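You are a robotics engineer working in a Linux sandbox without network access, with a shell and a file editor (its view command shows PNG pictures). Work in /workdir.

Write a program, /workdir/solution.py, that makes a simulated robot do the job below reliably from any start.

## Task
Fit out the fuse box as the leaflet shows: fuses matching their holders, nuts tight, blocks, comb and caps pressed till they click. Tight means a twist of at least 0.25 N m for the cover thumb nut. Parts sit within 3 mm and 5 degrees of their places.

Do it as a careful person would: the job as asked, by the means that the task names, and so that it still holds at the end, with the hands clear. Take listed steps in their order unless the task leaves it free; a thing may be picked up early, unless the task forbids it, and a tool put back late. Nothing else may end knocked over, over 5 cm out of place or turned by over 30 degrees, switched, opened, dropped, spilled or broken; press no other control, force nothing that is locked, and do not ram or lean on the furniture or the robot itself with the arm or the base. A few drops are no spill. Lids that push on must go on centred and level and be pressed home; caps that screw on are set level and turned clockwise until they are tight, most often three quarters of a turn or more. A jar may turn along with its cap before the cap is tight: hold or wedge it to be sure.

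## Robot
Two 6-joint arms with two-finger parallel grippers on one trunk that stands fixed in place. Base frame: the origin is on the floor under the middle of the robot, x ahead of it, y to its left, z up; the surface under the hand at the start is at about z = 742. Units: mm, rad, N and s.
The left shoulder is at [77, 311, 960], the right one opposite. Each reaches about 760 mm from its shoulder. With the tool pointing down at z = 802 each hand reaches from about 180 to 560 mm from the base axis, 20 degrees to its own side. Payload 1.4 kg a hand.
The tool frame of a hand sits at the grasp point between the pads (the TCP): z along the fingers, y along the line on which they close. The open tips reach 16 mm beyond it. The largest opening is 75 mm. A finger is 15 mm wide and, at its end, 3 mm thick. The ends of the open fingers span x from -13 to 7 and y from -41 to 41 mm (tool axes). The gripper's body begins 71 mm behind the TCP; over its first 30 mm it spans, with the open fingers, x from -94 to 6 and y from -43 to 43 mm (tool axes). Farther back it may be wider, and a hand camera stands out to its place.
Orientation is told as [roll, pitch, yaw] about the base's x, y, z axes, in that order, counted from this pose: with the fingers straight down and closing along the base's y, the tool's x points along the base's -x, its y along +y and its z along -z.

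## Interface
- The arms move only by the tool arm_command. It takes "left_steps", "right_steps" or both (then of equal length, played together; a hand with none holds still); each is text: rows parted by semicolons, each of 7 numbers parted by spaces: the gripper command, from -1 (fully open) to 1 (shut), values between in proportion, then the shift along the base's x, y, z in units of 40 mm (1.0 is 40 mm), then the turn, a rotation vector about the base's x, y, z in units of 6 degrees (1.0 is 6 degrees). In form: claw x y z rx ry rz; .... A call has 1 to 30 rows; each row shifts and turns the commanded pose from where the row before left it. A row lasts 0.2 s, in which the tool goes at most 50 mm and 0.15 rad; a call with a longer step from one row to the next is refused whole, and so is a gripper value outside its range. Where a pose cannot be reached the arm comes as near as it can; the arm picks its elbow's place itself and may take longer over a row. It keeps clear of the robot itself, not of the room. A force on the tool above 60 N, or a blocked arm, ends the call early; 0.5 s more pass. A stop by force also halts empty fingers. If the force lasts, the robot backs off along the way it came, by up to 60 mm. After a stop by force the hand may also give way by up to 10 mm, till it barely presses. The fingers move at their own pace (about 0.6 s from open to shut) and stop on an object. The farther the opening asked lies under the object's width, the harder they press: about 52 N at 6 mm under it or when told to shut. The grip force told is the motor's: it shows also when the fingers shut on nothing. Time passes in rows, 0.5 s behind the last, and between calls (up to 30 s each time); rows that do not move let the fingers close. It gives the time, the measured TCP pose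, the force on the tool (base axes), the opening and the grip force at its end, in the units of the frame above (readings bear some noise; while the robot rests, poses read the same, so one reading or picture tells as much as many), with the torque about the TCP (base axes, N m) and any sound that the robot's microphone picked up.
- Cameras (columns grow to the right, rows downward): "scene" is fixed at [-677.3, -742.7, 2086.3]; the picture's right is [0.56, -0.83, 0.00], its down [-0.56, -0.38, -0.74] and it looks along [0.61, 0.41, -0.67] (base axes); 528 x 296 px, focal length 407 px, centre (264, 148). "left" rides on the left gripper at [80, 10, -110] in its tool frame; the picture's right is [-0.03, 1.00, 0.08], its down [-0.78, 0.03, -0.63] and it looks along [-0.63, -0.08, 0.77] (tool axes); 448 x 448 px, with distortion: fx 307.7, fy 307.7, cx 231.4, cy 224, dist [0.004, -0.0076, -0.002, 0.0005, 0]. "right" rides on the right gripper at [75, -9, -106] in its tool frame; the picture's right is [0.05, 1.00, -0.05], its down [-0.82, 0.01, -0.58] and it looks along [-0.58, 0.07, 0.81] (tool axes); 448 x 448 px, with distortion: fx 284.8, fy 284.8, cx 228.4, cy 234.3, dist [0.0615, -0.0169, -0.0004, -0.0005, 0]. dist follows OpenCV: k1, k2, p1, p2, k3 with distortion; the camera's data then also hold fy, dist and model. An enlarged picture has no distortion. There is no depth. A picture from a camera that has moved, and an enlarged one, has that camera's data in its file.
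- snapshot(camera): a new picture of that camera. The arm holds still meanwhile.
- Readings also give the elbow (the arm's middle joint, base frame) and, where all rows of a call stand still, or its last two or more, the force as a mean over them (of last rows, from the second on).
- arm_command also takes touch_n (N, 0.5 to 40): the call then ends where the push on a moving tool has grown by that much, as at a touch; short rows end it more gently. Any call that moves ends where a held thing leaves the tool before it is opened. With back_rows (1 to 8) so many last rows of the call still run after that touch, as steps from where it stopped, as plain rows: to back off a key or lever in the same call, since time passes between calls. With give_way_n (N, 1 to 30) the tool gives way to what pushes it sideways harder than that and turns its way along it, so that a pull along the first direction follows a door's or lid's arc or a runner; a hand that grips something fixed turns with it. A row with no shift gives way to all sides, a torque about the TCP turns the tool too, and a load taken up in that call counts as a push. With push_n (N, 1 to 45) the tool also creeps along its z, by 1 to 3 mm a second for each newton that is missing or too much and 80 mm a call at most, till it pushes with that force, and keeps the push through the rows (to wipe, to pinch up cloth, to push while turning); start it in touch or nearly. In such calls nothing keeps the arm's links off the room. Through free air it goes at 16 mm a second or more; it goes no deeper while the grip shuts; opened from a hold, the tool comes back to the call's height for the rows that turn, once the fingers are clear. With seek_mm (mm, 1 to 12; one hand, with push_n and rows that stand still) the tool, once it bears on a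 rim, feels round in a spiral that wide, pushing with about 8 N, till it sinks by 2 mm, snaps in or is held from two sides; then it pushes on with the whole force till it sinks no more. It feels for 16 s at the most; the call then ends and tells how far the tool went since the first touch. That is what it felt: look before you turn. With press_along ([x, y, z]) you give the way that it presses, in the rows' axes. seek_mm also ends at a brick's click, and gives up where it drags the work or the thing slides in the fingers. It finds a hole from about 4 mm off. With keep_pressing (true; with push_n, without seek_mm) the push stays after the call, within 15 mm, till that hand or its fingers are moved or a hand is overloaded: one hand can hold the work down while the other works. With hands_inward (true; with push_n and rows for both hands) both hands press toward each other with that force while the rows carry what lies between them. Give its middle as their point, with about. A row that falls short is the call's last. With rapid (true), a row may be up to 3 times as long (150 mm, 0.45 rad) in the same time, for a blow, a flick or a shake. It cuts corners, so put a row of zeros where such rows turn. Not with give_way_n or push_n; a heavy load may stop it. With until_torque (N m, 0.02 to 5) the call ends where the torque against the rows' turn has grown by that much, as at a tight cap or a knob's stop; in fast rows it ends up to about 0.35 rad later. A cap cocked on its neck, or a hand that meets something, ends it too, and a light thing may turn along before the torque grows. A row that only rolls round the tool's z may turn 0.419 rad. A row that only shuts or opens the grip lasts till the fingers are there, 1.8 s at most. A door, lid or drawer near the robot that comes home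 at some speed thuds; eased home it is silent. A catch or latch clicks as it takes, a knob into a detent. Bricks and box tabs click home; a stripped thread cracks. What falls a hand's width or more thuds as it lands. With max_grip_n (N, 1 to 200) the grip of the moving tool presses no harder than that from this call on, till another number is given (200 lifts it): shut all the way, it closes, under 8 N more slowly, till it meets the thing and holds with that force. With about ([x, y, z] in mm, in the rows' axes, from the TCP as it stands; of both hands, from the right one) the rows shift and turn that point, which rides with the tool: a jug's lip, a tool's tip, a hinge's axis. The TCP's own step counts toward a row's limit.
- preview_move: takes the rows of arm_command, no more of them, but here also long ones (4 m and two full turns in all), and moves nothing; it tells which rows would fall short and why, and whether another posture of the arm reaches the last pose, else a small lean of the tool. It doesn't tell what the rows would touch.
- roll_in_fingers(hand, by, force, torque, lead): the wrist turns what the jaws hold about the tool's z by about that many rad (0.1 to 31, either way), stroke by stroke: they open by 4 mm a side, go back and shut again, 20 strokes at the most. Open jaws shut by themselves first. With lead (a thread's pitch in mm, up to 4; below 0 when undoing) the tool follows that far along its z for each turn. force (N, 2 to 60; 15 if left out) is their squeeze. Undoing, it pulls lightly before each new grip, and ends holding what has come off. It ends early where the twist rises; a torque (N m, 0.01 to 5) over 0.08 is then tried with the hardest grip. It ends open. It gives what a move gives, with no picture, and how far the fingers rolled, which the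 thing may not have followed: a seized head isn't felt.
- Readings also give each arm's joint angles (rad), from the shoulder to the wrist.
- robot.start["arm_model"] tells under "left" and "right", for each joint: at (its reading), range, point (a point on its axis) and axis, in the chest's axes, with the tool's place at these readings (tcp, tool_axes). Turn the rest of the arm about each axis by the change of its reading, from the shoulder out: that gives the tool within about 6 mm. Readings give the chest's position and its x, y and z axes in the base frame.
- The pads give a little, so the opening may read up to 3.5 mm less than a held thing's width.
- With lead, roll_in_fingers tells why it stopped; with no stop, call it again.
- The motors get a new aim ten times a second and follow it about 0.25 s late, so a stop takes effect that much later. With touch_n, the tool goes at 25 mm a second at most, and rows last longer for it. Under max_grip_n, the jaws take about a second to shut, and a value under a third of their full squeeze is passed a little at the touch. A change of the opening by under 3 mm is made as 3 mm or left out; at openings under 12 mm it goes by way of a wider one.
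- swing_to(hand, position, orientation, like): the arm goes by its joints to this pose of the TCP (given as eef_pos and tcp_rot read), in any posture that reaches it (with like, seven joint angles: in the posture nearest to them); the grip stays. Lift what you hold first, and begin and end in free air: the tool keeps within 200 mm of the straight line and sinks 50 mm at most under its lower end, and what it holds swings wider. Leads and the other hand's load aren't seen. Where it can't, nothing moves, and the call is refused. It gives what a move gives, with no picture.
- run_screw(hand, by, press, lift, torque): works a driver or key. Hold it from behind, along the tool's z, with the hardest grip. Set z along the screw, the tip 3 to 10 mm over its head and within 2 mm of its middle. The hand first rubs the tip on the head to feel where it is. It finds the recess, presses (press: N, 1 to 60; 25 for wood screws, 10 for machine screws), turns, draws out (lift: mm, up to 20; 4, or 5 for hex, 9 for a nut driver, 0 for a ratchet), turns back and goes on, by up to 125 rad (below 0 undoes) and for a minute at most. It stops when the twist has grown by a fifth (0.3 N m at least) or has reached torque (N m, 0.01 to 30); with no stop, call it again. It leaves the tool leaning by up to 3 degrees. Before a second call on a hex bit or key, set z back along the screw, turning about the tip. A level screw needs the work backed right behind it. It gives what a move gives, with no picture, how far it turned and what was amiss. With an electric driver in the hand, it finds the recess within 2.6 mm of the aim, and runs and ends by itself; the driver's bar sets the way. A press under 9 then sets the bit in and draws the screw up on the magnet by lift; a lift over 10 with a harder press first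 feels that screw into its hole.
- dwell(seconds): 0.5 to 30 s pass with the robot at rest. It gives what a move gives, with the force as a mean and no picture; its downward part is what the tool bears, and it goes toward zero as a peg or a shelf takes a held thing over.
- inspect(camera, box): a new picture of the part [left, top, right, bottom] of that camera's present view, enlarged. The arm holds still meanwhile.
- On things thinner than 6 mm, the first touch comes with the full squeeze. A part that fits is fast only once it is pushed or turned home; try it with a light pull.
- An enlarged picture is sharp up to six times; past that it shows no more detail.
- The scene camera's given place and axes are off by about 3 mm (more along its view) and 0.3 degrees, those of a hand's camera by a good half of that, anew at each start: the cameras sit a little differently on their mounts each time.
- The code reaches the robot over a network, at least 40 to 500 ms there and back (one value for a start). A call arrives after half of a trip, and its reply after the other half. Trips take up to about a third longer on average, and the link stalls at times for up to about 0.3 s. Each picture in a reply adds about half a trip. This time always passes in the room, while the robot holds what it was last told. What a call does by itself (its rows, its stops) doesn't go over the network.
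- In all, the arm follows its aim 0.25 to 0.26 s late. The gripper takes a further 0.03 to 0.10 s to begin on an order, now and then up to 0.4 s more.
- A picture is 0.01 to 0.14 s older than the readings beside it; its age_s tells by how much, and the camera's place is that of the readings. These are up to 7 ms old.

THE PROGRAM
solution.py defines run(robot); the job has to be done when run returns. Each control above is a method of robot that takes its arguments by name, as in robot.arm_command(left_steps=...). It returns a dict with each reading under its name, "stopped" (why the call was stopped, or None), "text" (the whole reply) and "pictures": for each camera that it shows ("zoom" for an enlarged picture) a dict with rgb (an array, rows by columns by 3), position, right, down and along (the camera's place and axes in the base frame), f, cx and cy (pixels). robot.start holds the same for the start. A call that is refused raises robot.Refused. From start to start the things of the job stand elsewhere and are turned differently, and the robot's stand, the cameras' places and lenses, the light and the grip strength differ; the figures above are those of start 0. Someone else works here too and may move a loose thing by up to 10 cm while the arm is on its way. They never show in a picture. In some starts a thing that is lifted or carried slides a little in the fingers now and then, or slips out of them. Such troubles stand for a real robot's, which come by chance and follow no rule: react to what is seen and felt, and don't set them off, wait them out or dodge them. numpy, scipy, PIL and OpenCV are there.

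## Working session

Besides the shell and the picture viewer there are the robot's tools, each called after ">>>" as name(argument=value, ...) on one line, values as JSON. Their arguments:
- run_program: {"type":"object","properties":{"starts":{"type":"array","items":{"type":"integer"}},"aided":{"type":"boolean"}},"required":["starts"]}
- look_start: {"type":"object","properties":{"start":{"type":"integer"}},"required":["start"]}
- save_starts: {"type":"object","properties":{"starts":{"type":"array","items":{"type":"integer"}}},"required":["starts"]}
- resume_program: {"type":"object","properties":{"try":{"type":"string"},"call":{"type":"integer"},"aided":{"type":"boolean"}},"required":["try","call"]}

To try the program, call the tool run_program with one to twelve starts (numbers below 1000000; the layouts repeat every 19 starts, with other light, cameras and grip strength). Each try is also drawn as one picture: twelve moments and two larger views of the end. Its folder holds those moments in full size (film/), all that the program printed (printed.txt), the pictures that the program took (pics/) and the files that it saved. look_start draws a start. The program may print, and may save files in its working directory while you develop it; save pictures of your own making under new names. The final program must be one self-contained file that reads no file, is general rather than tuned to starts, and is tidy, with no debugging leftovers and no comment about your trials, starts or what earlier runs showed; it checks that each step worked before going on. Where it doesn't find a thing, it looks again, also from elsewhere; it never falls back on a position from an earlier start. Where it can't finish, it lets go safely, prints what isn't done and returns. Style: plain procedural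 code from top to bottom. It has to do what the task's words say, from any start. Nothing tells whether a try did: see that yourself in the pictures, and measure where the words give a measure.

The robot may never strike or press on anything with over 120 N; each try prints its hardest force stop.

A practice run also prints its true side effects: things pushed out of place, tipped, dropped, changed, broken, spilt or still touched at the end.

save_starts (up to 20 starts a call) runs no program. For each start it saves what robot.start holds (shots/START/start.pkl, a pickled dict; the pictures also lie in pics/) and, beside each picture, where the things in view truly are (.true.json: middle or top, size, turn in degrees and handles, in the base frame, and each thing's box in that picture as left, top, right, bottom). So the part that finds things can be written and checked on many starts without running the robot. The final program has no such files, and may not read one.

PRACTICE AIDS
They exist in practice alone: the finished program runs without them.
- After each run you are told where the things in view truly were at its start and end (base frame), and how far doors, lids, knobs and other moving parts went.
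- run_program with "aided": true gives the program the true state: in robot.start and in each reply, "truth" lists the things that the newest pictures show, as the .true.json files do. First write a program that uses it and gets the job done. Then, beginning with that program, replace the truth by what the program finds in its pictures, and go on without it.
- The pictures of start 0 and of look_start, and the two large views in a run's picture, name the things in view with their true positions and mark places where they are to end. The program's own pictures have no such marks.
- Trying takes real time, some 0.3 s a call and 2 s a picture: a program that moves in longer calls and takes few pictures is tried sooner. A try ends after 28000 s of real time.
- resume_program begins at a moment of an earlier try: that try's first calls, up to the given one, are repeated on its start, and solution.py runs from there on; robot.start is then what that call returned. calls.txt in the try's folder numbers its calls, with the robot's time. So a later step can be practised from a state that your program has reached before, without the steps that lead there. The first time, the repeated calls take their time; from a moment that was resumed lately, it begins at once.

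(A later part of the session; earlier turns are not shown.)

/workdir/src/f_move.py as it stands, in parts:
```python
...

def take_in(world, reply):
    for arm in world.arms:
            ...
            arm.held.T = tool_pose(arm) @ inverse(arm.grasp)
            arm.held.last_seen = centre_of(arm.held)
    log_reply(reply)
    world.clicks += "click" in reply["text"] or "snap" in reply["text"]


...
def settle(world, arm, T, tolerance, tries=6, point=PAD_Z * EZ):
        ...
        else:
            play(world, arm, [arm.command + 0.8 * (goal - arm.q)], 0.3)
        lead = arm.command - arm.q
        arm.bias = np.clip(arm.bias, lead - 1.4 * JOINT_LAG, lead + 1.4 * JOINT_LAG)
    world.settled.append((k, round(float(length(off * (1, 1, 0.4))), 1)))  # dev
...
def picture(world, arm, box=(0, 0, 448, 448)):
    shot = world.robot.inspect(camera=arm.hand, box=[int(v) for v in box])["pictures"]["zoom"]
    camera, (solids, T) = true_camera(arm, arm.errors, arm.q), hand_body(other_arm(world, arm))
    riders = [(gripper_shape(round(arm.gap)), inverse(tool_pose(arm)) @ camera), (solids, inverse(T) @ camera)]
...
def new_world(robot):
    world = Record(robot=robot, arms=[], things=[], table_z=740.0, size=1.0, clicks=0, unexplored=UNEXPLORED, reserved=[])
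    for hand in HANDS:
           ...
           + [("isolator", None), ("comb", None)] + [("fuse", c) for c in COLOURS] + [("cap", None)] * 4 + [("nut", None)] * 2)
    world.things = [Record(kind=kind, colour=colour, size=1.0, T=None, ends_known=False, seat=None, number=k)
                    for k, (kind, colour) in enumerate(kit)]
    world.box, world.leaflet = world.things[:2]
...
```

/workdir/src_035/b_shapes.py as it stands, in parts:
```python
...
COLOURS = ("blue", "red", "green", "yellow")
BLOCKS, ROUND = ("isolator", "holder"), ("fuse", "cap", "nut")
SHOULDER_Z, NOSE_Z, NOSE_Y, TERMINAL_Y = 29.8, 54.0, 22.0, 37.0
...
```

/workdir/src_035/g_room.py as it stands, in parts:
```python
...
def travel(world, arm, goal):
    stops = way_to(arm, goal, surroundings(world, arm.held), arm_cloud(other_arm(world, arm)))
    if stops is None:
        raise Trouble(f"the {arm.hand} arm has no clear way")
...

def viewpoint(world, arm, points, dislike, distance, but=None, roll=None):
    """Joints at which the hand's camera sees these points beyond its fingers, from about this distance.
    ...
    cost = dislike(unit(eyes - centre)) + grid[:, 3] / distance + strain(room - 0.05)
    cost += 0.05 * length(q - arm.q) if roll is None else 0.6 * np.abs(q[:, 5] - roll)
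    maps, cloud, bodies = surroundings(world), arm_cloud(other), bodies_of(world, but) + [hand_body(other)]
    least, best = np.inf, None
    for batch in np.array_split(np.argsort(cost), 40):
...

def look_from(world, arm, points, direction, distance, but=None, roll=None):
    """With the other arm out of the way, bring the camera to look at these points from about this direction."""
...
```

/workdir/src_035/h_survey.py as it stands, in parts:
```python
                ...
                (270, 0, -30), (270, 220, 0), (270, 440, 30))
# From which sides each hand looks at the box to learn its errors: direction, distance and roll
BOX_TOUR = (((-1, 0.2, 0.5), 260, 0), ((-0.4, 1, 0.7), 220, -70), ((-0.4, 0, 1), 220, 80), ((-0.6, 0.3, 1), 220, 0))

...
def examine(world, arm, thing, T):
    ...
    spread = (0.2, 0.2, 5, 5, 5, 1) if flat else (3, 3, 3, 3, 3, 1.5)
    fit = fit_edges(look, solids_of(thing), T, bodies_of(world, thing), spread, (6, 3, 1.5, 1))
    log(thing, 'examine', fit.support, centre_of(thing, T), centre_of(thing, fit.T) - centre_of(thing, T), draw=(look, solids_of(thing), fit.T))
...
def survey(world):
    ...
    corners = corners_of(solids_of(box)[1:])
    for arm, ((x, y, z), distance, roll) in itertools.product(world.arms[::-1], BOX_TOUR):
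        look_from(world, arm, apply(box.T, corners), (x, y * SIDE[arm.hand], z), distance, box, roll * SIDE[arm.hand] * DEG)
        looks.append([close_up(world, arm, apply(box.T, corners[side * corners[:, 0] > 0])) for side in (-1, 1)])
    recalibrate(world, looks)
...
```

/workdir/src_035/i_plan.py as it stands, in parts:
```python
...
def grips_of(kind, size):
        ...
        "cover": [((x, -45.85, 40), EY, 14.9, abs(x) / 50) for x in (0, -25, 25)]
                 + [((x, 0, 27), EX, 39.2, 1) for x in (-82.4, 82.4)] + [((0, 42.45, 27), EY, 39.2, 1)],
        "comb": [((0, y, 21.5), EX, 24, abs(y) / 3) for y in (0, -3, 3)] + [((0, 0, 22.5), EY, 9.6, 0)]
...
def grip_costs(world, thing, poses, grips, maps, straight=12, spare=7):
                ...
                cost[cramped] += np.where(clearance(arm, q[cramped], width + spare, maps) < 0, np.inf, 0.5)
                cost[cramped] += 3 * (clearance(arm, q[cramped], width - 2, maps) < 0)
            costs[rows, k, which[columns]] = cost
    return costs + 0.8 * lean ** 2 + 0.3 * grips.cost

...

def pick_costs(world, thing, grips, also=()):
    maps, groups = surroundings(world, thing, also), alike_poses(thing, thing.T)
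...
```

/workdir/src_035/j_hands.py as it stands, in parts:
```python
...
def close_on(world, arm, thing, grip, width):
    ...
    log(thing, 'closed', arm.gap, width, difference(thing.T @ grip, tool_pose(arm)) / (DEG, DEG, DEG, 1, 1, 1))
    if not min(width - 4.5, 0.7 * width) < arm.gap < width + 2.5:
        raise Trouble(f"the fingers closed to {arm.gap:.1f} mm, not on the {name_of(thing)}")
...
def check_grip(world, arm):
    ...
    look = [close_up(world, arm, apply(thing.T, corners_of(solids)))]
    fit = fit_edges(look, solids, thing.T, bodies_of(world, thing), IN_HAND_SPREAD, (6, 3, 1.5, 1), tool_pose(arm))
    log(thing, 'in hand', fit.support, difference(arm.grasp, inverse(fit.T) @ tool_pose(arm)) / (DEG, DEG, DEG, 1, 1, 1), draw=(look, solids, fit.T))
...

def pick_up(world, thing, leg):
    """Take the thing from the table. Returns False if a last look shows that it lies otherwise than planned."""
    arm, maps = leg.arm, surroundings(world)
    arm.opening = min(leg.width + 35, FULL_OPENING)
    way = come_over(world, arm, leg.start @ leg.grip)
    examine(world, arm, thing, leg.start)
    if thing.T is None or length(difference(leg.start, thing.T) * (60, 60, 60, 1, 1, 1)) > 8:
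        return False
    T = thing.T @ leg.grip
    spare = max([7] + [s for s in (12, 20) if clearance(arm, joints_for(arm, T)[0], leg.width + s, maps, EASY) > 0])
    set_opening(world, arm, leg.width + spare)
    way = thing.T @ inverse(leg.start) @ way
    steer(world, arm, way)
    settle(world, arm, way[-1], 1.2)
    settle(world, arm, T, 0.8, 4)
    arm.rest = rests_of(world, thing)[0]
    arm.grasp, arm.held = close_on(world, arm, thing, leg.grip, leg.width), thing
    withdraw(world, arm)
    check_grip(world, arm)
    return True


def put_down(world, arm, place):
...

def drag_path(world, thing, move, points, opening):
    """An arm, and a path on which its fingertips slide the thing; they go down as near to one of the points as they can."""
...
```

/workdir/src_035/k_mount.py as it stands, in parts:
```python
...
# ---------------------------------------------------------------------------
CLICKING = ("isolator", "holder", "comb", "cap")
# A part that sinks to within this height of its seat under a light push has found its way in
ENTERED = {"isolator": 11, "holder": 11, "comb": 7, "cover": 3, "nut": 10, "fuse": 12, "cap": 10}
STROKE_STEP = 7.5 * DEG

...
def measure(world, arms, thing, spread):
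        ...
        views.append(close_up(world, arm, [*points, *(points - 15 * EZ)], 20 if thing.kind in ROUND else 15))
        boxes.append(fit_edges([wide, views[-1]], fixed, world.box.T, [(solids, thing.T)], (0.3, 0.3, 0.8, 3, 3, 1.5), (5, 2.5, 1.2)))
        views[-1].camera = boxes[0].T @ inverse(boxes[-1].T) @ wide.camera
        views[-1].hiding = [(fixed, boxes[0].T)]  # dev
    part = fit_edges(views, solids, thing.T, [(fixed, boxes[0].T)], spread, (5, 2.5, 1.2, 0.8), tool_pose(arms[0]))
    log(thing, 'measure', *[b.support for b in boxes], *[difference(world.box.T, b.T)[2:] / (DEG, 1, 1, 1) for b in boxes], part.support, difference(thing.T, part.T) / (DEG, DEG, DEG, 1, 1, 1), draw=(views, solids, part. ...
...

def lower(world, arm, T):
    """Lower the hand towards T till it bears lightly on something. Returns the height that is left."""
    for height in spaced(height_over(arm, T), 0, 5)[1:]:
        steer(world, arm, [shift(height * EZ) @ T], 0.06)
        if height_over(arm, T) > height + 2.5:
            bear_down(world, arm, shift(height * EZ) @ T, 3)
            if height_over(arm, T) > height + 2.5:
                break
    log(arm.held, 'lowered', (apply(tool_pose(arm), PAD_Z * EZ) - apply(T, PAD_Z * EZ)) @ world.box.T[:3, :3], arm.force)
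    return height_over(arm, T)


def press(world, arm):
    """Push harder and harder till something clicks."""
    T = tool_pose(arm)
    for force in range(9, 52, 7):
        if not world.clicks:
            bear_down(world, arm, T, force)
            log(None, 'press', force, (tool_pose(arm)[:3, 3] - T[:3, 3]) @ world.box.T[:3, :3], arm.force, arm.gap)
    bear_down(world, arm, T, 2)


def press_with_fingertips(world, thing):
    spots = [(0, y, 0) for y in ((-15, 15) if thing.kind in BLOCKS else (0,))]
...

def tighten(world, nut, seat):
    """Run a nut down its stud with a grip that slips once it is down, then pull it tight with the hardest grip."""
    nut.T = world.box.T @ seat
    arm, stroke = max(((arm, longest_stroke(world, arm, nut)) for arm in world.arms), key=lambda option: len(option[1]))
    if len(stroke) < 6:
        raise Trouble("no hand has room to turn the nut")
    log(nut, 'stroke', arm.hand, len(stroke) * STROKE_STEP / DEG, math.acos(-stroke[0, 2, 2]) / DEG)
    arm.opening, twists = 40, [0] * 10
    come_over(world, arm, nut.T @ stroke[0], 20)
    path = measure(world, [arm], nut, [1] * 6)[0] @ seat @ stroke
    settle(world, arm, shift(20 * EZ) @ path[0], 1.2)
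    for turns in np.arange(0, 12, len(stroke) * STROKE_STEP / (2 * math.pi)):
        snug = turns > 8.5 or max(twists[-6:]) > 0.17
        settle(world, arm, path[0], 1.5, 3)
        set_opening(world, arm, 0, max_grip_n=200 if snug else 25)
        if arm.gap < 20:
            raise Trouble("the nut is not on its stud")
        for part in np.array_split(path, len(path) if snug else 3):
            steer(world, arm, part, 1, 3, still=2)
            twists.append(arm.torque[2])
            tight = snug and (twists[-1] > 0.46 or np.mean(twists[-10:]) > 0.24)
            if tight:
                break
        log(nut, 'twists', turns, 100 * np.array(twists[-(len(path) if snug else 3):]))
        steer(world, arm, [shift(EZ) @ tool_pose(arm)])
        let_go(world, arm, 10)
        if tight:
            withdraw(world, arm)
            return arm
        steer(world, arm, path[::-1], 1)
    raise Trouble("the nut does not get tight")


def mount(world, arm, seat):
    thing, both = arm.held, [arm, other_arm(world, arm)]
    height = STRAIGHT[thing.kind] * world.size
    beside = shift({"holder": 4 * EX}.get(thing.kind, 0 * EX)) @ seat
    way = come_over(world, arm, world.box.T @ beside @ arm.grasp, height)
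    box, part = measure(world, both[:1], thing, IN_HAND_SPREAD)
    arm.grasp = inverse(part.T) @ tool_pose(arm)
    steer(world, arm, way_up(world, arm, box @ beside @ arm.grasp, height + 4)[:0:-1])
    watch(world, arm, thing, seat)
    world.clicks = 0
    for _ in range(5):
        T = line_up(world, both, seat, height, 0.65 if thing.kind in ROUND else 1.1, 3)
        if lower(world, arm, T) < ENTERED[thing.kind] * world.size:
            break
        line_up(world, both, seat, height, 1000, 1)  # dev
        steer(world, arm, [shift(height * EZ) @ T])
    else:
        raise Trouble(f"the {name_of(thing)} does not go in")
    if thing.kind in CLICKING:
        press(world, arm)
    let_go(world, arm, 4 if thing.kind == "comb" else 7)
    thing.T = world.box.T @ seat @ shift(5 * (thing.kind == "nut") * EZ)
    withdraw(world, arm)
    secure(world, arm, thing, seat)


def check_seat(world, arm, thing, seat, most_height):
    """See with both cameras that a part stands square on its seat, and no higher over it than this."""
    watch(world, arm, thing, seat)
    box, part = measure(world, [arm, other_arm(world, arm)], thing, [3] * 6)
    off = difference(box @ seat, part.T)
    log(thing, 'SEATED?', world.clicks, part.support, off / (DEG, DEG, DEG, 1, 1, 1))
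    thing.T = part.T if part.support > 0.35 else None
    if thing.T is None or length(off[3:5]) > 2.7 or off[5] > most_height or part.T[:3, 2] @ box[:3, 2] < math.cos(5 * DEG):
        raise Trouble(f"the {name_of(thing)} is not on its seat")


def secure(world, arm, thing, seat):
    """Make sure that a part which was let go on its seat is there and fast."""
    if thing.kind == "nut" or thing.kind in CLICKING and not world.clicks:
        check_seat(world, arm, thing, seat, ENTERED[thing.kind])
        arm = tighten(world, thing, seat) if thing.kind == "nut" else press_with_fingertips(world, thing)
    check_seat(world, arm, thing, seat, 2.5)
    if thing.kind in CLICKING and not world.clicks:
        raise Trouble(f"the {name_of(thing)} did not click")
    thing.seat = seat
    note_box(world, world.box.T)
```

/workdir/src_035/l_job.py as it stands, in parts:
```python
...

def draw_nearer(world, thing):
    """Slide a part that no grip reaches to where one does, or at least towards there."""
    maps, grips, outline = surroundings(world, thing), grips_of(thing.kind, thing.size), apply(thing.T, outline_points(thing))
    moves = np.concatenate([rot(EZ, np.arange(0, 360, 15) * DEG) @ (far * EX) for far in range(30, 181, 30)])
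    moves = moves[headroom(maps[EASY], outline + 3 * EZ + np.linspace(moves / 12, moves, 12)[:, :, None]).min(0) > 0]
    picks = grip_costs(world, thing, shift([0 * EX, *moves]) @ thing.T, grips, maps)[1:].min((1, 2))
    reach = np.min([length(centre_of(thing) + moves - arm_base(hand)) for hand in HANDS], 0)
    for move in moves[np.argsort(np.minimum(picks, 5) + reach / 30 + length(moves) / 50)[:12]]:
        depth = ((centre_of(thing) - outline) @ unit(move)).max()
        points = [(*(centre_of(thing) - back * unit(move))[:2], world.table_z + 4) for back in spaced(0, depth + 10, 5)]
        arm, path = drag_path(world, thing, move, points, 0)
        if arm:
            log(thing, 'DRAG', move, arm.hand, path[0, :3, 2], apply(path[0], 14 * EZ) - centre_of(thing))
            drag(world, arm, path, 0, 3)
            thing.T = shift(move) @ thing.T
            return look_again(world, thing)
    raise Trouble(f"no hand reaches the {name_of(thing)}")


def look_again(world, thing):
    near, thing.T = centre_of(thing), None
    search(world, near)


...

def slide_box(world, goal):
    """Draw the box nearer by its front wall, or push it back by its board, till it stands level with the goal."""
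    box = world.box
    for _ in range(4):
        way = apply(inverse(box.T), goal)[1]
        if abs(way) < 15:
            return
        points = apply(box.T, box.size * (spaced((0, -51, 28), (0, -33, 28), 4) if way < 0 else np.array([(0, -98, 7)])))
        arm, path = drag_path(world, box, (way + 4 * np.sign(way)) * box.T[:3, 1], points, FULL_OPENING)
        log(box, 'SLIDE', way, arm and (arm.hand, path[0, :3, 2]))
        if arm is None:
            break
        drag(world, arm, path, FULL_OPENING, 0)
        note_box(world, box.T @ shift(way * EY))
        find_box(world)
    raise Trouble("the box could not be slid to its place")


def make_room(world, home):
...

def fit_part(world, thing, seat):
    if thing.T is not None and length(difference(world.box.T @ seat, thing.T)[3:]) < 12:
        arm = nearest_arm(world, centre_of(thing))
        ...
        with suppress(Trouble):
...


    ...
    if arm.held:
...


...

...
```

```bash
cd /workdir && grep -h -o 'heard: [a-z ,]*' runs/035_start*/log.txt | sort | uniq -c; cat > /tmp/e.py <<'E'
import sys; sys.path[:0]=['/workdir/tools']
from ed import *
# ---- fitting
open('/workdir/src/c_fit.py','a').write('''

def fit_widely(views, solids, T, others, spread, reaches, frame=np.eye(4)):
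    """Like fit_edges; but while the picture gives little support, it starts anew from poses off to all sides."""
    best = fit_edges(views, solids, T, others, spread, reaches, frame)
    steps = np.diag(3 * np.multiply(spread, np.repeat([DEG, 1], 3))) @ np.kron(np.eye(2), frame[:3, :3].T @ T[:3, :3])
    for step, sign in itertools.product(steps[np.greater(spread, 0.5)], (1, -1)):
        if best.support < 0.55:
            fit = fit_edges(views, solids, nudged(T, sign * step), others, spread, reaches, frame)
            best = fit if fit.support > best.support + 0.08 else best
    return best
''')
sub('b_shapes','BLOCKS, ROUND = ("isolator", "holder"), ("fuse", "cap", "nut")','BLOCKS, ROUND, CLICKING = ("isolator", "holder"), ("fuse", "cap", "nut"), ("isolator", "holder", "comb", "cap")')
sub('k_mount','CLICKING = ("isolator", "holder", "comb", "cap")\n','')
# ---- moving
sub('f_move','''            arm.held.last_seen = centre_of(arm.held)
    log_reply(reply)
    world.clicks += "click" in reply["text"] or "snap" in reply["text"]
''','''            arm.held.last_seen = centre_of(arm.held)
    log_reply(reply)
    listen(world, reply)
''')
sub('f_move','''def take_in(world, reply):''','''def listen(world, reply):
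    """A click while a part is being seated tells that it is home."""
    if world.seating and world.seating.kind in CLICKING and ("click" in reply["text"] or "snap" in reply["text"]):
        world.seating.fast = True


def take_in(world, reply):''')
sub('f_move','play(world, arm, [arm.command + 0.8 * (goal - arm.q)], 0.3)','play(world, arm, [np.clip(arm.command + 0.8 * (goal - arm.q), goal - 0.03, goal + 0.03)], 0.3)')
sub('f_move','lead + 1.4 * JOINT_LAG)','lead + 1.4 * JOINT_LAG).clip(-0.02, 0.02)')
sub('f_move','''    shot = world.robot.inspect(camera=arm.hand, box=[int(v) for v in box])["pictures"]["zoom"]
''','''    reply = world.robot.inspect(camera=arm.hand, box=[int(v) for v in box])
    listen(world, reply)
    shot = reply["pictures"]["zoom"]
''')
sub('f_move','clicks=0, ','seating=None, ')
sub('f_move','''T=None, ends_known=False, seat=None, number=k)
                    for k''','''T=None, ends_known=False, last_seen=np.zeros(3),
                           grips_tried=[], fast=False, seat=None, number=k) for k''')
# ---- room
redef('way_to','''
def way_to(arm, goal, maps, cloud, detours=0):
    """The stops of a short and clear way to a joint setting, with the arm drawn up and in as far as needed; or None."""
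    load, chance = load_of(arm), np.random.default_rng(0)

    def drawn_in(q, share, stray):
        q = np.concatenate([q[:1], FOLDED if share > 1 else q[1:4] + share * (TUCKED - q[1:4]), q[4:]])
        return np.clip(q + chance.normal(0, stray, 6), JOINT_LOW + 0.02, JOINT_HIGH - 0.02)

    def narrowest(stops):
        path = np.concatenate([spaced(a, b, 0.03) for a, b in zip([arm.q] + stops, stops)])
        room = clearance(arm, path, max(arm.gap, arm.opening), maps, HAND_BALL, cloud, load)
        return (room - np.linspace(min(room[0] - 3, 20), min(room[-1] - 3, 20), len(room))).min()

    best = (-12, None)
    for stray, shares in itertools.product([0] + [0.3] * detours, sorted(itertools.product((0, 0.2, 0.5, 1, 2), repeat=2), key=sum)):
        if best[0] < (-4 if stray else 0):
            stops = [drawn_in(q, share, stray) for q, share in zip((arm.q, goal), shares) if share or stray] + [goal]
            best = max(best, (narrowest(stops), stops), key=lambda way: way[0])
    return best[1]
''')
sub('g_room','arm_cloud(other_arm(world, arm)))\n    if stops','arm_cloud(other_arm(world, arm)), 10)\n    if stops')
sub('g_room','def viewpoint(world, arm, points, dislike, distance, but=None, roll=None):','def viewpoint(world, arm, points, dislike, distance, but=None, roll=None, elbow=None):')
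sub('g_room','''0.6 * np.abs(q[:, 5] - roll)
''','''0.6 * np.abs(q[:, 5] - roll)
    cost += 0 if elbow is None else 8 * np.abs(q[:, 2] - elbow)
''')
redef('look_from','''
def look_from(world, arm, points, direction, distance, but=None, **posture):
    """With the other arm out of the way, bring the camera to look at these points from about this direction."""
    park(world, other_arm(world, arm))
    arm.opening = FULL_OPENING
    travel(world, arm, viewpoint(world, arm, np.array(points), lambda d: 2 * length(d - unit(direction)), distance, but, **posture))
''')
sub('h_survey','''direction, distance and roll
BOX_TOUR = (((-1, 0.2, 0.5), 260, 0), ((-0.4, 1, 0.7), 220, -70), ((-0.4, 0, 1), 220, 80), ((-0.6, 0.3, 1), 220, 0))''','''direction, distance, roll (degrees) and elbow (rad)
BOX_TOUR = (((-1, 0.2, 0.5), 260, 0, None), ((-0.4, 1, 0.7), 220, -70, None), ((-0.2, 0.6, 1), 220, -40, 0.5),
            ((-0.2, 0, 1), 220, 40, 0.65), ((-0.4, 0, 1), 220, 80, None), ((-0.6, 0.3, 1), 220, 0, None))''')
sub('h_survey','((x, y, z), distance, roll) in','((x, y, z), distance, roll, elbow) in')
sub('h_survey','distance, box, roll * SIDE[arm.hand] * DEG)','distance, box,\n                  roll=roll * SIDE[arm.hand] * DEG, elbow=elbow)')
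sub('h_survey','fit = fit_edges(look, solids_of(thing), T, bodies_of(world, thing), spread','fit = fit_widely(look, solids_of(thing), T, bodies_of(world, thing), spread')
# ---- planning
sub('i_plan','''                cost[cramped] += 3 * (clearance(arm, q[cramped], width - 2, maps) < 0)
            costs[rows, k, which[columns]] = cost
''','''            pads = apply(poses[rows] @ grips.T[which[columns]], gripper_balls(round(width - 3))[0])
            costs[rows, k, which[columns]] = np.where(headroom(maps[TIGHT], pads) < -0.5, np.inf, cost)
''')
sub('i_plan','EX, 39.2, 1) for x in (-82.4, 82.4)] + [((0, 42.45, 27), EY, 39.2, 1)]','EX, 39.2, 12) for x in (-82.4, 82.4)] + [((0, 42.45, 27), EY, 39.2, 6)]')
redef('pick_costs','''
def way_out(world, thing):
    """How far a part must come straight up from where it is, and how little wider than it the fingers may open."""
    return (12, 7) if on_table(world, thing, thing.T) else (STRAIGHT[thing.kind] + 5, 4)


def pick_costs(world, thing, grips, also=()):
    """The poses that the thing may be taken to have, and the costs of the grips; those like earlier ones cost more."""
    maps, groups = surroundings(world, thing, also), alike_poses(thing, thing.T)
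    costs = np.concatenate([grip_costs(world, thing, g, grips, maps, *way_out(world, thing)) for g in groups])
    for tried in thing.grips_tried:
        costs += 0.5 * ((grips.T[:, :3, :3] * tried[:3, :3]).sum((1, 2)) > 2.9)
    return np.concatenate(groups), costs
''')
# ---- hands
sub('j_hands','''    if not min(width - 4.5, 0.7 * width) < arm.gap''','''    thing.grips_tried.append(grip)
    if not min(width - 4.5, 0.7 * width) - 8 * abs(tool_pose(arm)[2, 1]) < arm.gap''')
sub('j_hands','fit = fit_edges(look, solids, thing.T, bodies_of(world, thing), IN_HAND','fit = fit_widely(look, solids, thing.T, bodies_of(world, thing), IN_HAND')
redef('pick_up','''
def pick_up(world, thing, leg):
    """Take the thing from where it lies. Returns False if a last look shows that it lies otherwise than planned."""
    arm, maps, (straight, spare) = leg.arm, surroundings(world), way_out(world, thing)
    arm.opening = min(leg.width + 35, FULL_OPENING)
    way = come_over(world, arm, leg.start @ leg.grip, straight)
    examine(world, arm, thing, leg.start)
    if thing.T is None or length(difference(leg.start, thing.T) * (60, 60, 60, 1, 1, 1)) > 8:
        return False
    T = thing.T @ leg.grip
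    spare = max([spare] + [s for s in (12, 20) if clearance(arm, joints_for(arm, T)[0], leg.width + s, maps, EASY) > 0])
    set_opening(world, arm, leg.width + spare)
    way = thing.T @ inverse(leg.start) @ way
    steer(world, arm, way)
    settle(world, arm, way[-1], 1.2)
    settle(world, arm, T, 0.8, 4)
    arm.rest = rests_of(world, thing)[0]
    arm.grasp, arm.held = close_on(world, arm, thing, leg.grip, leg.width), thing
    withdraw(world, arm, straight)
    check_grip(world, arm)
    return True
''')
redef('drag_path','''
def drag_start(world, thing, move, points, opening):
    """An arm and its pose to slide the thing from: the fingertips hook behind it, as near to one of the points as they can."""
    step = 180 if opening else 15
    turns = np.array(list(itertools.product(range(0, 360, step), range(0, 71, 5), range(0, 360, step)))) * DEG
    frames = spin(EZ, math.atan2(move[1], move[0])) @ pose(Rotation.from_euler("ZYZ", turns).as_matrix() @ TOOL_DOWN)
    before, after, best = surroundings(world), surroundings(world, thing), (np.inf, None, None)
    for point, arm in itertools.product(points, world.arms):
        T = shift(point) @ frames @ shift(-14 * EZ)
        T = T[arm_joints(arm.hand, T)[1] > -0.05]
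        tips = apply(T, gripper_balls(opening)[0])
        rise, *hooks = (np.maximum(0.1 - headroom(before[TIGHT], tips + far * unit(move)), 0) for far in range(0, 17, 4))
        hook = np.max(hooks, 0) - rise
        if (hook > 3).any():
            T = shift(spaced(0 * move, move, 10)[:, None] + np.outer(rise[hook > 3], EZ)) @ T[hook > 3]
            q, room = joints_for(arm, T)
            free = (clearance(arm, q[0], opening, before) > -1) & (clearance(arm, q, opening, after).min(0) > 0)
            costs = np.where(free, strain(room.min(0)) + 3 * T[0, :, 2, 2] + 0.3 * rise[hook > 3], np.inf)
            if costs.min() < best[0]:
                best = costs.min(), arm, T[0, costs.argmin()]
    return best[1:]
''')
redef('drag','''
def drag(world, arm, start, move, opening, push):
    """Lead the fingertips along a move in steps; each adds to the command what the hand has fallen behind."""
    arm.opening, way = opening, unit(move)
    steer(world, arm, come_over(world, arm, start))
    settle(world, arm, shift(4 * EZ) @ start, 1.2, 4)
    steer(world, arm, [start], 0.1, push)
    for _ in range(int(length(move) / 12) + 10):
        done = (tool_pose(arm) - start)[:3, 3]
        log(None, 'dragged', done, arm.force)
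        if done @ way > length(move) - 3 or abs(arm.force @ way) > 22:
            break
        goal = shift(min(done @ way + 12, length(move)) * way + bool(push) * done[2] * EZ) @ start
        play(world, arm, [arm.command + joints_for(arm, goal)[0] - arm.q], 0.15)
    steer(world, arm, [shift(3 * EZ - 3 * way) @ tool_pose(arm)])
    withdraw(world, arm)
''')
# ---- mounting
sub('k_mount','"isolator": 11, "holder": 11,','"isolator": 6.5, "holder": 6.5,')
sub('k_mount','STROKE_STEP =','''# Where a part is aimed, try after try, from where its seat is seen
AIMS = np.array([(0, 0, 0), (0, 0, 0), (0.9, 0, 0), (0, 0.9, 0), (-0.9, 0, 0), (0, -0.9, 0), (0, 0, 0)])
STROKE_STEP =''')
sub('k_mount','boxes.append(fit_edges(','boxes.append(fit_widely(')
sub('k_mount','part = fit_edges(views','part = fit_widely(views')
redef('line_up','''
def line_up(world, arms, seat, height):
    """Bring the held part this high over its seat, as seen. Returns the tool's pose with the part on the seat."""
    arm, thing = arms[0], arms[0].held
    corners, tolerance = corners_of(solids_of(thing)), 0.65 if thing.kind in ROUND else 1.1
    foot = corners[corners[:, 2] < 12] * (thing.kind not in ROUND)
    for rounds_left in (3, 2, 1, 0):
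        box, part = measure(world, arms, thing, IN_HAND_SPREAD)
        arm.grasp = inverse(part.T) @ tool_pose(arm)
        T = box @ seat @ arm.grasp
        off = apply(part.T, foot) - apply(box @ seat, foot + height * EZ)
        log(thing, 'off', difference(box @ seat, part.T) / (DEG, DEG, DEG, 1, 1, 1), world.settled[-1], true_off(world, thing, seat))
        if length(off * (1, 1, 0.3)).max() < tolerance and part.T[:3, 2] @ box[:3, 2] > math.cos(2 * DEG) or not rounds_left:
            return T
        settle(world, arm, shift(height * box[:3, 2]) @ T, 0.7 * tolerance, 8, inverse(arm.grasp)[:3, 3])
''')
redef('lower','''
def lower(world, arm, T):
    """Lower the hand towards T till it bears lightly on something. Returns the height that is left."""
    for height in spaced(height_over(arm, T), 0, 5)[1:]:
        steer(world, arm, [shift(height * EZ) @ T], 0.06)
        log(None, 'step', (apply(tool_pose(arm), PAD_Z * EZ) - apply(T, PAD_Z * EZ)) @ world.box.T[:3, :3], height)
        if height_over(arm, T) < height + 2.5:
            arm.bias = arm.bias + 0.4 * (joints_for(arm, shift(height_over(arm, T) * EZ) @ T)[0] - arm.q)
        else:
            bear_down(world, arm, shift(height * EZ) @ T, 3)
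            if height_over(arm, T) > height + 2.5:
                break
    log(arm.held, 'lowered', (apply(tool_pose(arm), PAD_Z * EZ) - apply(T, PAD_Z * EZ)) @ world.box.T[:3, :3], arm.force)
    return height_over(arm, T)
''')
redef('press','''
def press(world, arm):
    """Push the held part down harder and harder till it clicks."""
    T = tool_pose(arm)
    for force in (10, 18, 26, 34, 41, 47, 52):
        if not arm.held.fast:
            bear_down(world, arm, T, force)
            log(None, 'press', force, (tool_pose(arm)[:3, 3] - T[:3, 3]) @ world.box.T[:3, :3], arm.force, arm.gap)
    bear_down(world, arm, T, 2)
    return arm.held.fast
''')
redef('press_with_fingertips','')
redef('tighten','''
def tighten(world, nut, seat):
    """Run a nut down its stud with a grip that slips once it is down, then pull it tight with the hardest grip.
    The hand bears down on the nut meanwhile, which keeps the box from turning along."""
    nut.T = world.box.T @ seat
    arm, stroke = max(((arm, longest_stroke(world, arm, nut)) for arm in world.arms), key=lambda option: len(option[1]))
    if len(stroke) < 6:
        raise Trouble("no hand has room to turn the nut")
    log(nut, 'stroke', arm.hand, len(stroke) * STROKE_STEP / DEG, math.acos(-stroke[0, 2, 2]) / DEG)
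    arm.opening, twists = 40, [0] * 10
    come_over(world, arm, nut.T @ stroke[0], 20)
    path = measure(world, [arm], nut, [1] * 6)[0] @ seat @ stroke
    settle(world, arm, shift(20 * EZ) @ path[0], 1.2)
    for turns in np.arange(0, 14, len(stroke) * STROKE_STEP / (2 * math.pi)):
        snug = turns > 9 or max(twists[-6:]) > 0.17
        settle(world, arm, path[0], 1.5, 3)
        set_opening(world, arm, 0, max_grip_n=200 if snug else 25)
        if arm.gap < 20:
            raise Trouble("the nut is not on its stud")
        for steps in np.array_split(range(len(path)), len(path) if snug else 3):
            steer(world, arm, path[steps], 1, 18 if snug else 10, still=2)
            twists.append(arm.torque[2])
            nut.fast = snug and (twists[-1] > 0.46 or np.mean(twists[-10:]) > 0.24)
            if nut.fast or not snug and twists[-1] > 0.17:
                break
        log(nut, 'twists', turns, 100 * np.array(twists[-(steps[-1] + 1 if snug else 3):]), true_off(world, nut, seat))
        steer(world, arm, path[steps[-1:]])
        let_go(world, arm, 10)
        if nut.fast:
            withdraw(world, arm)
            return arm
        steer(world, arm, path[steps[-1]::-1], 1)
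    raise Trouble("the nut does not get tight")
''')
redef('mount','''
def mount(world, arm, seat):
    thing, observer = arm.held, other_arm(world, arm)
    height = STRAIGHT[thing.kind] * world.size
    beside = shift(4 * (thing.kind == "holder") * EX) @ seat
    come_over(world, arm, world.box.T @ beside @ arm.grasp, height)
    box, part = measure(world, [arm], thing, IN_HAND_SPREAD)
    arm.grasp = inverse(part.T) @ tool_pose(arm)
    steer(world, arm, way_up(world, arm, box @ beside @ arm.grasp, height + 4)[:0:-1])
    world.seating = thing
    for aim in AIMS:
        watch(world, arm, thing, seat)
        T = line_up(world, [arm, observer], shift(aim) @ seat, height)
        if lower(world, arm, T) < ENTERED[thing.kind] * world.size or thing.fast:
            park(world, observer)
            if thing.kind not in CLICKING or press(world, arm):
                break
        log(thing, 'MISS', true_off(world, thing, seat))
        steer(world, arm, [shift(height * EZ) @ T])
    else:
        raise Trouble(f"the {name_of(thing)} does not go home")
    let_go(world, arm, 4 if thing.kind == "comb" else 7)
    world.seating, thing.T = None, world.box.T @ seat
    withdraw(world, arm)
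    secure(world, arm, thing, seat)
''')
redef('check_seat','''
def check_seat(world, arm, thing, seat, most_height):
    """See that a part stands square on its seat, and no higher over it than this. In doubt, look from elsewhere too."""
    best = Record(T=None, support=0.45)
    for direction in (None, (-1, 0, 0.8), (-0.5, SIDE[arm.hand], 0.8)):
        thing.T = world.box.T @ seat @ shift((most_height - 2.5) / 2 * EZ)
        if direction:
            look_from(world, arm, corners_at(thing, thing.T), direction, 220, thing)
        box, part = measure(world, [arm], thing, [2] * 6)
        off = difference(box @ seat, part.T)
        log(thing, 'SEATED?', part.support, off / (DEG, DEG, DEG, 1, 1, 1))
        if part.support > 0.4 and length(off[3:5]) < 2.7 and off[5] < most_height and length(off[:2]) < 5 * DEG:
            return
        best = max(best, part, key=lambda fit: fit.support)
    thing.T, thing.fast = best.T, False
    raise Trouble(f"the {name_of(thing)} is not on its seat")
''')
redef('secure','''
def secure(world, arm, thing, seat):
    """Make sure that a part which was let go on its seat is there and fast."""
    if thing.kind == "nut" and not thing.fast:
        check_seat(world, arm, thing, seat, ENTERED[thing.kind])
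        arm = tighten(world, thing, seat)
    if not (thing.kind in CLICKING and thing.fast):
        check_seat(world, arm, thing, seat, 2.5)
        if thing.kind in CLICKING:
            raise Trouble(f"the {name_of(thing)} did not click")
    thing.seat = seat
    log(thing, 'DONE', true_off(world, thing, seat))
    note_box(world, world.box.T)
''')
# ---- job
redef('draw_nearer','''
def draw_nearer(world, thing):
    """Slide a part that no grip reaches to where one does, or as far as a straight move goes on the way there."""
    maps, grips, outline = surroundings(world, thing), grips_of(thing.kind, thing.size), apply(thing.T, outline_points(thing))
    moves = np.array(list(itertools.product(range(-200, 41, 20), range(-200, 201, 20), [0])))
    room = headroom(maps[EASY], outline + 3 * EZ + np.linspace(moves / 12, moves, 12)[:, :, None])
    moves, straight = moves[room[-1] > 0], (room.min(0) > 0)[room[-1] > 0]
    to_go = 30 * grip_costs(world, thing, shift([0 * EX, *moves]) @ thing.T, grips, maps)[1:].min((1, 2), initial=30)
    apart = length(moves[:, None] - moves)
    for _ in range(30):
        to_go = np.where(apart < 30, to_go + apart, np.inf).min(1, initial=np.inf)
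    costs = np.where(straight & moves.any(1), to_go + 0.5 * length(moves), np.inf)
    for move in moves[np.argsort(costs)[:min(12, np.isfinite(costs).sum())]]:
        depth = ((centre_of(thing) - outline) @ unit(move)).max()
        points = [(*(centre_of(thing) - back * unit(move))[:2], world.table_z + 4) for back in spaced(4, depth + 14, 4)]
        arm, start = drag_start(world, thing, move, points, 0)
        if arm:
            log(thing, 'DRAG', move, arm.hand, start[:3, 2], apply(start, 14 * EZ) - centre_of(thing))
            drag(world, arm, start, move + 6 * unit(move), 0, 2)
            thing.T, thing.last_seen = None, centre_of(thing) + move
            return
    raise Trouble(f"no hand reaches the {name_of(thing)}")
''')
redef('look_again','')
redef('slide_box','''
def slide_box(world, goal):
    """Draw the box nearer by its front wall, or push it back by its board, till it stands level with the goal."""
    box = world.box
    for tries_left in (3, 2, 1, 0):
        way = apply(inverse(box.T), goal)[1]
        if abs(way) < 15:
            return
        points = apply(box.T, box.size * (spaced((0, -51, 28), (0, -33, 28), 4) if way < 0 else np.array([(0, -98, 7)])))
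        move = (way + 4 * np.sign(way)) * box.T[:3, 1]
        arm, start = drag_start(world, box, move, points, FULL_OPENING)
        log(box, 'SLIDE', way, arm and (arm.hand, start[:3, 2]))
        if arm is None or not tries_left:
            raise Trouble("the box could not be slid to its place")
        drag(world, arm, start, move, FULL_OPENING, 0)
        note_box(world, box.T @ shift(way * EY))
        find_box(world)
''')
redef('fit_part','''
def fit_part(world, thing, seat):
    """Fit a part; if an earlier try left it at its seat, see first whether that will do."""
    centre = centre_of(thing, world.box.T @ seat)
    if length(thing.last_seen - centre) < 50:
        arm = nearest_arm(world, centre)
        look_from(world, arm, [centre], (-0.6, 0.5 * SIDE[arm.hand], 1), 220, thing)
        with suppress(Trouble):
            return secure(world, arm, thing, seat)
    deliver(world, thing, seat)
''')
redef('clear_hand','''
def clear_hand(world, arm):
    """Bring a hand up and back from wherever it was stopped, and put down what it still holds."""
    take_in(world, world.robot.dwell(seconds=1))
    if arm.held and arm.gap < 2.5:
        arm.held.T, arm.held = None, None
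    if clearance(arm, arm.q, arm.gap, surroundings(world, arm.held), HAND_BALL, load=load_of(arm)) < 5:
        for _ in range(2):
            play(world, arm, [arm.q], 0.3)
        if not arm.held or arm.held.fast:
            let_go(world, arm, 6)
        withdraw(world, arm, 30)
    if arm.held:
        grips, maps = grip_table([(arm.grasp, arm.gap, 0)]), surroundings(world, arm.held, world.reserved)
        rests = [arm.rest, *resting_poses(arm.held.kind, solids_of(arm.held))]
        places, puts = stations(world, arm.held, rests, grips, maps, HANDY_PLACES)
        put_down(world, arm, places[puts[:, HANDS.index(arm.hand), 0].argmin()])
    park(world, arm)
''')
redef('clear_hands','''
def clear_hands(world):
    """The higher hand goes first. Both get a second turn, as one may have been in the other's way."""
    for arm in 2 * sorted(world.arms, key=lambda arm: (bool(arm.held), -tool_pose(arm)[2, 3])):
        with suppress(Trouble, world.robot.Refused):
            clear_hand(world, arm)
    world.seating = None
''')
E
python3 /tmp/e.py; cat tools/dev.py | head -50; python3 - <<'E'
import sys; sys.path[:0]=['/workdir/tools']
from slim import *
L=slim('035_start202'); t=truth_at(L,870); print(len(t)); print([a for a in t if a['name'] in('fuse box base','red fuse holder','cover thumb nut')])
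E
```

```text
      1 heard: pop stops so far
     17 heard: snap 
      3 heard: snap stops so far
      1 heard: thud stopped in row 
import pickle, numpy as np, cv2, time
class Rec:
    """dev wrapper that logs every call"""
    def __init__(s, robot, name='log.pkl'):
        s.r=robot; s.start=robot.start; s.Refused=robot.Refused; s.f=open(name,'wb'); s.n=0
        s.put('start',{},robot.start)
    def put(s,name,kw,rep):
        d=dict(rep) if isinstance(rep,dict) else {'refused':str(rep)}
        if 'pictures' in d: d['pictures']={k:{a:(b if a!='rgb' else cv2.imencode('.jpg',b[:,:,::-1],[cv2.IMWRITE_JPEG_QUALITY,97,cv2.IMWRITE_JPEG_SAMPLING_FACTOR,cv2.IMWRITE_JPEG_SAMPLING_FACTOR_444])[1]) for a,b in v.items()} for k,v in d['pictures'].items()}
        d['wall']=time.time(); d['cpu']=time.process_time()
        pickle.dump((s.n,name,kw,d),s.f); s.f.flush()
    def __getattr__(s,name):
        fn=getattr(s.r,name)
        def call(**kw):
            s.n+=1
            try: rep=fn(**kw)
            except s.r.Refused as e:
                s.put(name,kw,e); raise
            s.put(name,kw,rep); return rep
        return call
def rundir(run):
    import glob,os
    return run if isinstance(run,str) and os.path.isdir(run) else glob.glob(f'/workdir/runs/{int(run):03d}_*')[0]
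def decode(v):
    if v['rgb'].ndim!=3: v['rgb']=cv2.imdecode(v['rgb'],1)[:,:,::-1].copy()
    return v
def load(run, pics=True):
    out=[]
    with open(rundir(run)+'/log.pkl','rb') as f:
        while True:
            try: e=pickle.load(f)
            except (EOFError,pickle.UnpicklingError): break
            if pics:
                for k,v in e[3].get('pictures',{}).items(): decode(v)
            out.append(e)
    return out
class Replay:
    """feeds logged replies back: arm calls return the last reading before the next picture"""
    class Refused(Exception): pass
    def __init__(s,run,first=0): s.L=load(run,False); s.start=s.L[0][3]; s.k=first
    def inspect(s,**kw):
        s.k+=1
        while s.L[s.k][1]!='inspect': s.k+=1
        assert s.L[s.k][2]['camera']==kw['camera']
        return {'pictures':{'zoom':decode(dict(s.L[s.k][3]['pictures']['zoom']))}}
    def arm_command(s,**kw):
        k=s.k+1
        while k<len(s.L) and s.L[k][1]!='inspect': k+=1
        while 'left_eef_pos' not in s.L[k-1][3]: k-=1
        return s.L[k-1][3]
16
[{'name': 'red fuse holder', 'centre': [500.0, -23.0, 786.0], 'size': [22.0, 93.0, 56.0], 'yaw': -88.0, 'tilt': 0, 'foot_top_z': [759.0, 814.0]}, {'name': 'cover thumb nut', 'centre': [497.0, 71.0, 824.0], 'size': [26.0, 26.0, 14.0], 'yaw': 7.0, 'tilt': 0, 'foot_top_z': [817.0, 831.0]}, {'name': 'fuse box base', 'centre': [500.0, -16.0, 779.0], 'size': [257.0, 185.0, 92.0], 'yaw': -88.0, 'tilt': 0, 'foot_top_z': [733.0, 825.0]}]
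```

```bash
cd /workdir; grep -c 'def fit_widely' src/c_fit.py; grep -n 'true_off\|clicks\|drag_path\|look_again' src/*.py tools/*.py | cut -c1-110; grep -h -B1 -A1 'heard: pop' runs/035_start*/log.txt | cut -c1-120
```

```text
1
src/k_mount.py:86:        log(thing, 'off', difference(box @ seat, part.T) / (DEG, DEG, DEG, 1, 1, 1), world.s
src/k_mount.py:116:    """Push the held part down harder and harder till it clicks."""
src/k_mount.py:160:        log(nut, 'twists', turns, 100 * np.array(twists[-(steps[-1] + 1 if snug else 3):]),
src/k_mount.py:186:        log(thing, 'MISS', true_off(world, thing, seat))
src/k_mount.py:223:    log(thing, 'DONE', true_off(world, thing, seat))
tools/dry.py:17:vars(lib).update(pick_up=pick_up,put_down=put_down,hand_over=hand_over,mount=mount,drag=drag,f
tools/ex.py:51:    w.clicks=0
tools/ex.py:55:        if w.clicks: break
tools/x1.py:5:T=tool_pose(a); w.clicks=0
tools/x1.py:10:    if w.clicks: break
1015 ghold closed 46.0 46.1 [0.7 0.1 -0.1 0.3 -2.5 0.8] 
1016  >> heard: pop stops so far: 2 
1017 ghold in hand .73 [1.4 -0.0 0.3 0.8 -0.3 0.2] #119
```

```bash
cd /workdir && cat >> tools/lib.py <<'E'
_up=upgrade
def upgrade(w):
    _up(w)
    if not hasattr(w,'seating'):
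        w.seating=None
        for t in w.things: t.grips_tried=[]; t.fast=False; t.last_seen=np.zeros(3)
    return w
_NAME={'box':'fuse box base','cover':'fuse box cover','isolator':'isolator block','holder':'{} fuse holder','fuse':'{} cartridge fuse','comb':'busbar comb','cap':'fuse cap','nut':'cover thumb nut'}
def true_off(w,t,seat):
    tr=vars(w.robot).get('truth') or []
    b=[a for a in tr if a['name']=='fuse box base']; c=[a for a in tr if a['name']==_NAME[t.kind].format(t.colour)]
    if not b or not c: return 'T?'
    want=centre_of(t,w.box.T@seat)-centre_of(w.box)
    a=min(c,key=lambda a:length(np.subtract(a['centre'],b[0]['centre'])-want))
    return 'T'+_fmt((np.subtract(a['centre'],b[0]['centre'])-want)@w.box.T[:3,:3])+str(a.get('tilt'))
E
python3 - <<'E'
import sys; sys.path[:0]=['/workdir/tools']
from ed import *
sub('/workdir/tools/dev.py',"        d['wall']=","        if d.get('truth'): s.truth=d['truth']['things'] if isinstance(d['truth'],dict) else d['truth']\n        d['wall']=")
sub('/workdir/tools/off.py',"    return w\n","    return upgrade(w)\n")
sub('/workdir/tools/dry.py',"def drag(w,a,path,o,p): OUT.append(f'DRAG{(path[-1]-path[0])[:2,3].round()}{math.acos(min(1,-path[0,2,2]))/DEG:.0f}z{apply(path[0],14*EZ)[2]-w.table_z:.0f}')",
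"""def drag(w,a,start,move,o,p):
    OUT.append(f'DRAG{move[:2].round()}{math.acos(min(1,-start[2,2]))/DEG:.0f}z{apply(start,14*EZ)[2]-w.table_z:.0f}'); w.before={t.number:t.T for t in w.things}
def search(w,near):
    for t in w.things:
        if t.T is None: T=w.before[t.number]; t.T=shift(near-centre_of(t,T))@T""")
sub('/workdir/tools/dry.py','look_again=nop','search=search')
sub('/workdir/tools/dry.py',"else pickle.load(open(n,'rb'))","else upgrade(pickle.load(open(n,'rb')))")
E
time python3 tools/dry.py L0 L1 L2 L3 L4 L5 L6 L7 L8 L9 2>&1 | tail -30
```

```text
L0 31 16s yholL5 capR0 gfusL0 DRAG[-55.   3.]10z29 comL42s isoL10 bholL0 R50 R15 rholL0 L35 R15 gholL25 R45 R15 yholL0 R45 R5 comL10 H (4.9) covR5 nutR15 <225> nutR0 <240> bfusR0 rfusL20 gfusL0 R0 yfusL0 R0 capR0 capR0 capR0 capR0 DRAG[55. -3.]35z7
L1 25 16s DRAG[-32.  -0.]5z30 comL38s isoL0 bholL30 L0 rholL35 L5 gholL10 L35 L5 yholL30 L45 L10 comL0 R15 H (4.0) covR25 nutL35 <240> nutL25 <165> bfusL5 rfusL0 gfusL0 yfusL5 capL0 capR30 capR25 capL15
L2 24 16s DRAG[-28.  -2.]5z28 isoL30 capL0 comL33s isoL0 bholL0 rholL0 gholL35 L45 L0 yholL40 L5 comL0 R15 H (4.3) covR25 nutL0 <240> nutR35 <232> bfusL0 rfusL0 gfusL0 yfusL5 capL20 capR40 (2.6) capR30 capL0
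L3 32 19s gholL0 DRAG[-112.  -14.]15z29 yholL40s covR5 capR52s isoL0 bholL25 L45 L0 rholL50 L0 gholL0 L35 L5 yholL35 L5 comL5 R15 H (4.2) covR0 L0 nutL15 <240> nutR10 <172> bfusL0 rfusL55 L0 gfusL0 yfusL5 capL45 L0 capR50 L0 capR35 capR30 DRAG[112.  14.]35z7
L4 25 12s isoR0 DRAG[-89.  17.]15z27 rfusR56s DRAG[-26.   0.]60z18 yholL50 isoR0 L45 L0 bholL45 L20 rholL30 R25 gholR45 R20 yholL30 comL15 H (4.9) covR5 nutR25 <225> nutR0 <232> bfusL5 rfusR0 gfusL15 yfusL20 capR0 capR0 capR10 capR10 DRAG[ 89. -17.]40z7
L5 31 17s bholR5 yfusL0 gfusL0 rfusL0 DRAG[-109.    3.]20z28 bfusL59s DRAG[-144.  185.]60z13 comL18s isoL45 L5 bholR0 L45 L10 rholL5 L15 gholL15 L35 L15 yholL30 L20 comL10 H (5.7) covR30 L5 nutR30 <232> nutR40 <232> bfusR15 rfusL5 gfusL5 yfusL10 capR20 capR5 capR5 capR0 DRAG[109.  -3.]35z7
L6 29 14s rholR0 isoL0 DRAG[-65.  -4.]10z28 L0 bholL45 L5 rholR30 L10 gholL0 L40 L10 yholL35 R40 R5 comL0 R10 H (4.1) covR15 nutR45 L0 <240> nutR40 <202> bfusL40 L0 rfusL30 L0 gfusL5 yfusL10 capL0 capR25 capR15 capR40 DRAG[65.  4.]35z7
L7 27 12s comL35s isoR5 L45 R20 bholL0 L35 R25 rholL0 R25 gholL35 R25 yholL0 R30 comL15 H (4.7) covR10 nutR25 <150> nutR0 <240> bfusL15 rfusL15 gfusL45 R0 yfusL55 R0 capR0 capR0 capR0 capR15
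L8 30 12s capR0 yfusL0 DRAG[-42.  14.]15z26 isoL47s L0 R45 L0 bholL30 L20 rholR45 R25 gholL0 L35 R25 yholL35 R25 comL15 H (5.0) covR10 L0 nutR30 <225> nutR0 <232> bfusL0 rfusL50 R0 gfusL40 R0 yfusL10 capR20 capR0 capR0 capR15 DRAG[ 42. -14.]15z7
L9 32 18s isoL0 rholL5 capR0 DRAG[-98.  -2.]20z29 DRAG[-66. -22.]65z15 nutR52s comL46s isoL5 L45 L0 bholL0 L40 L5 rholL35 L10 gholL0 L35 L15 yholL20 R45 R10 comR15 H (4.2) covR15 nutL0 <232> nutR30 <225> bfusL0 rfusL45 L5 gfusL5 yfusL15 capR25 capR20 capR15 capR10 DRAG[98.  2.]35z7
real	1m23.199s
user	2m28.038s
sys	0m3.814s
```

```bash
cd /workdir && python3 - <<'E'
import sys; sys.path[:0]=['/workdir/tools']
from ed import *
sub('/workdir/tools/dev.py',"            s.n+=1\n","            s.n+=1\n            if s.n>2700: raise SystemExit('too many calls')\n")
from slim import *
for s in (194,200,202):
    L=slim(f'035_start{s}'); print(s,[(n,round((L[n][3]['wall']-L[0][3]['wall'])/60)) for n in (180,300,800,1300,2000,3700) if n in L], L[0][3]['wall']%10000)
E
echo "-" > ck.txt
```

```text
194 [(180, 4), (300, 7), (800, 20), (1300, 33)] 3644.762665748596
200 [(180, 4), (300, 7)] 3678.6312351226807
202 [(180, 4), (300, 7), (800, 19), (1300, 36), (2000, 52), (3700, 92)] 3678.309031009674
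```

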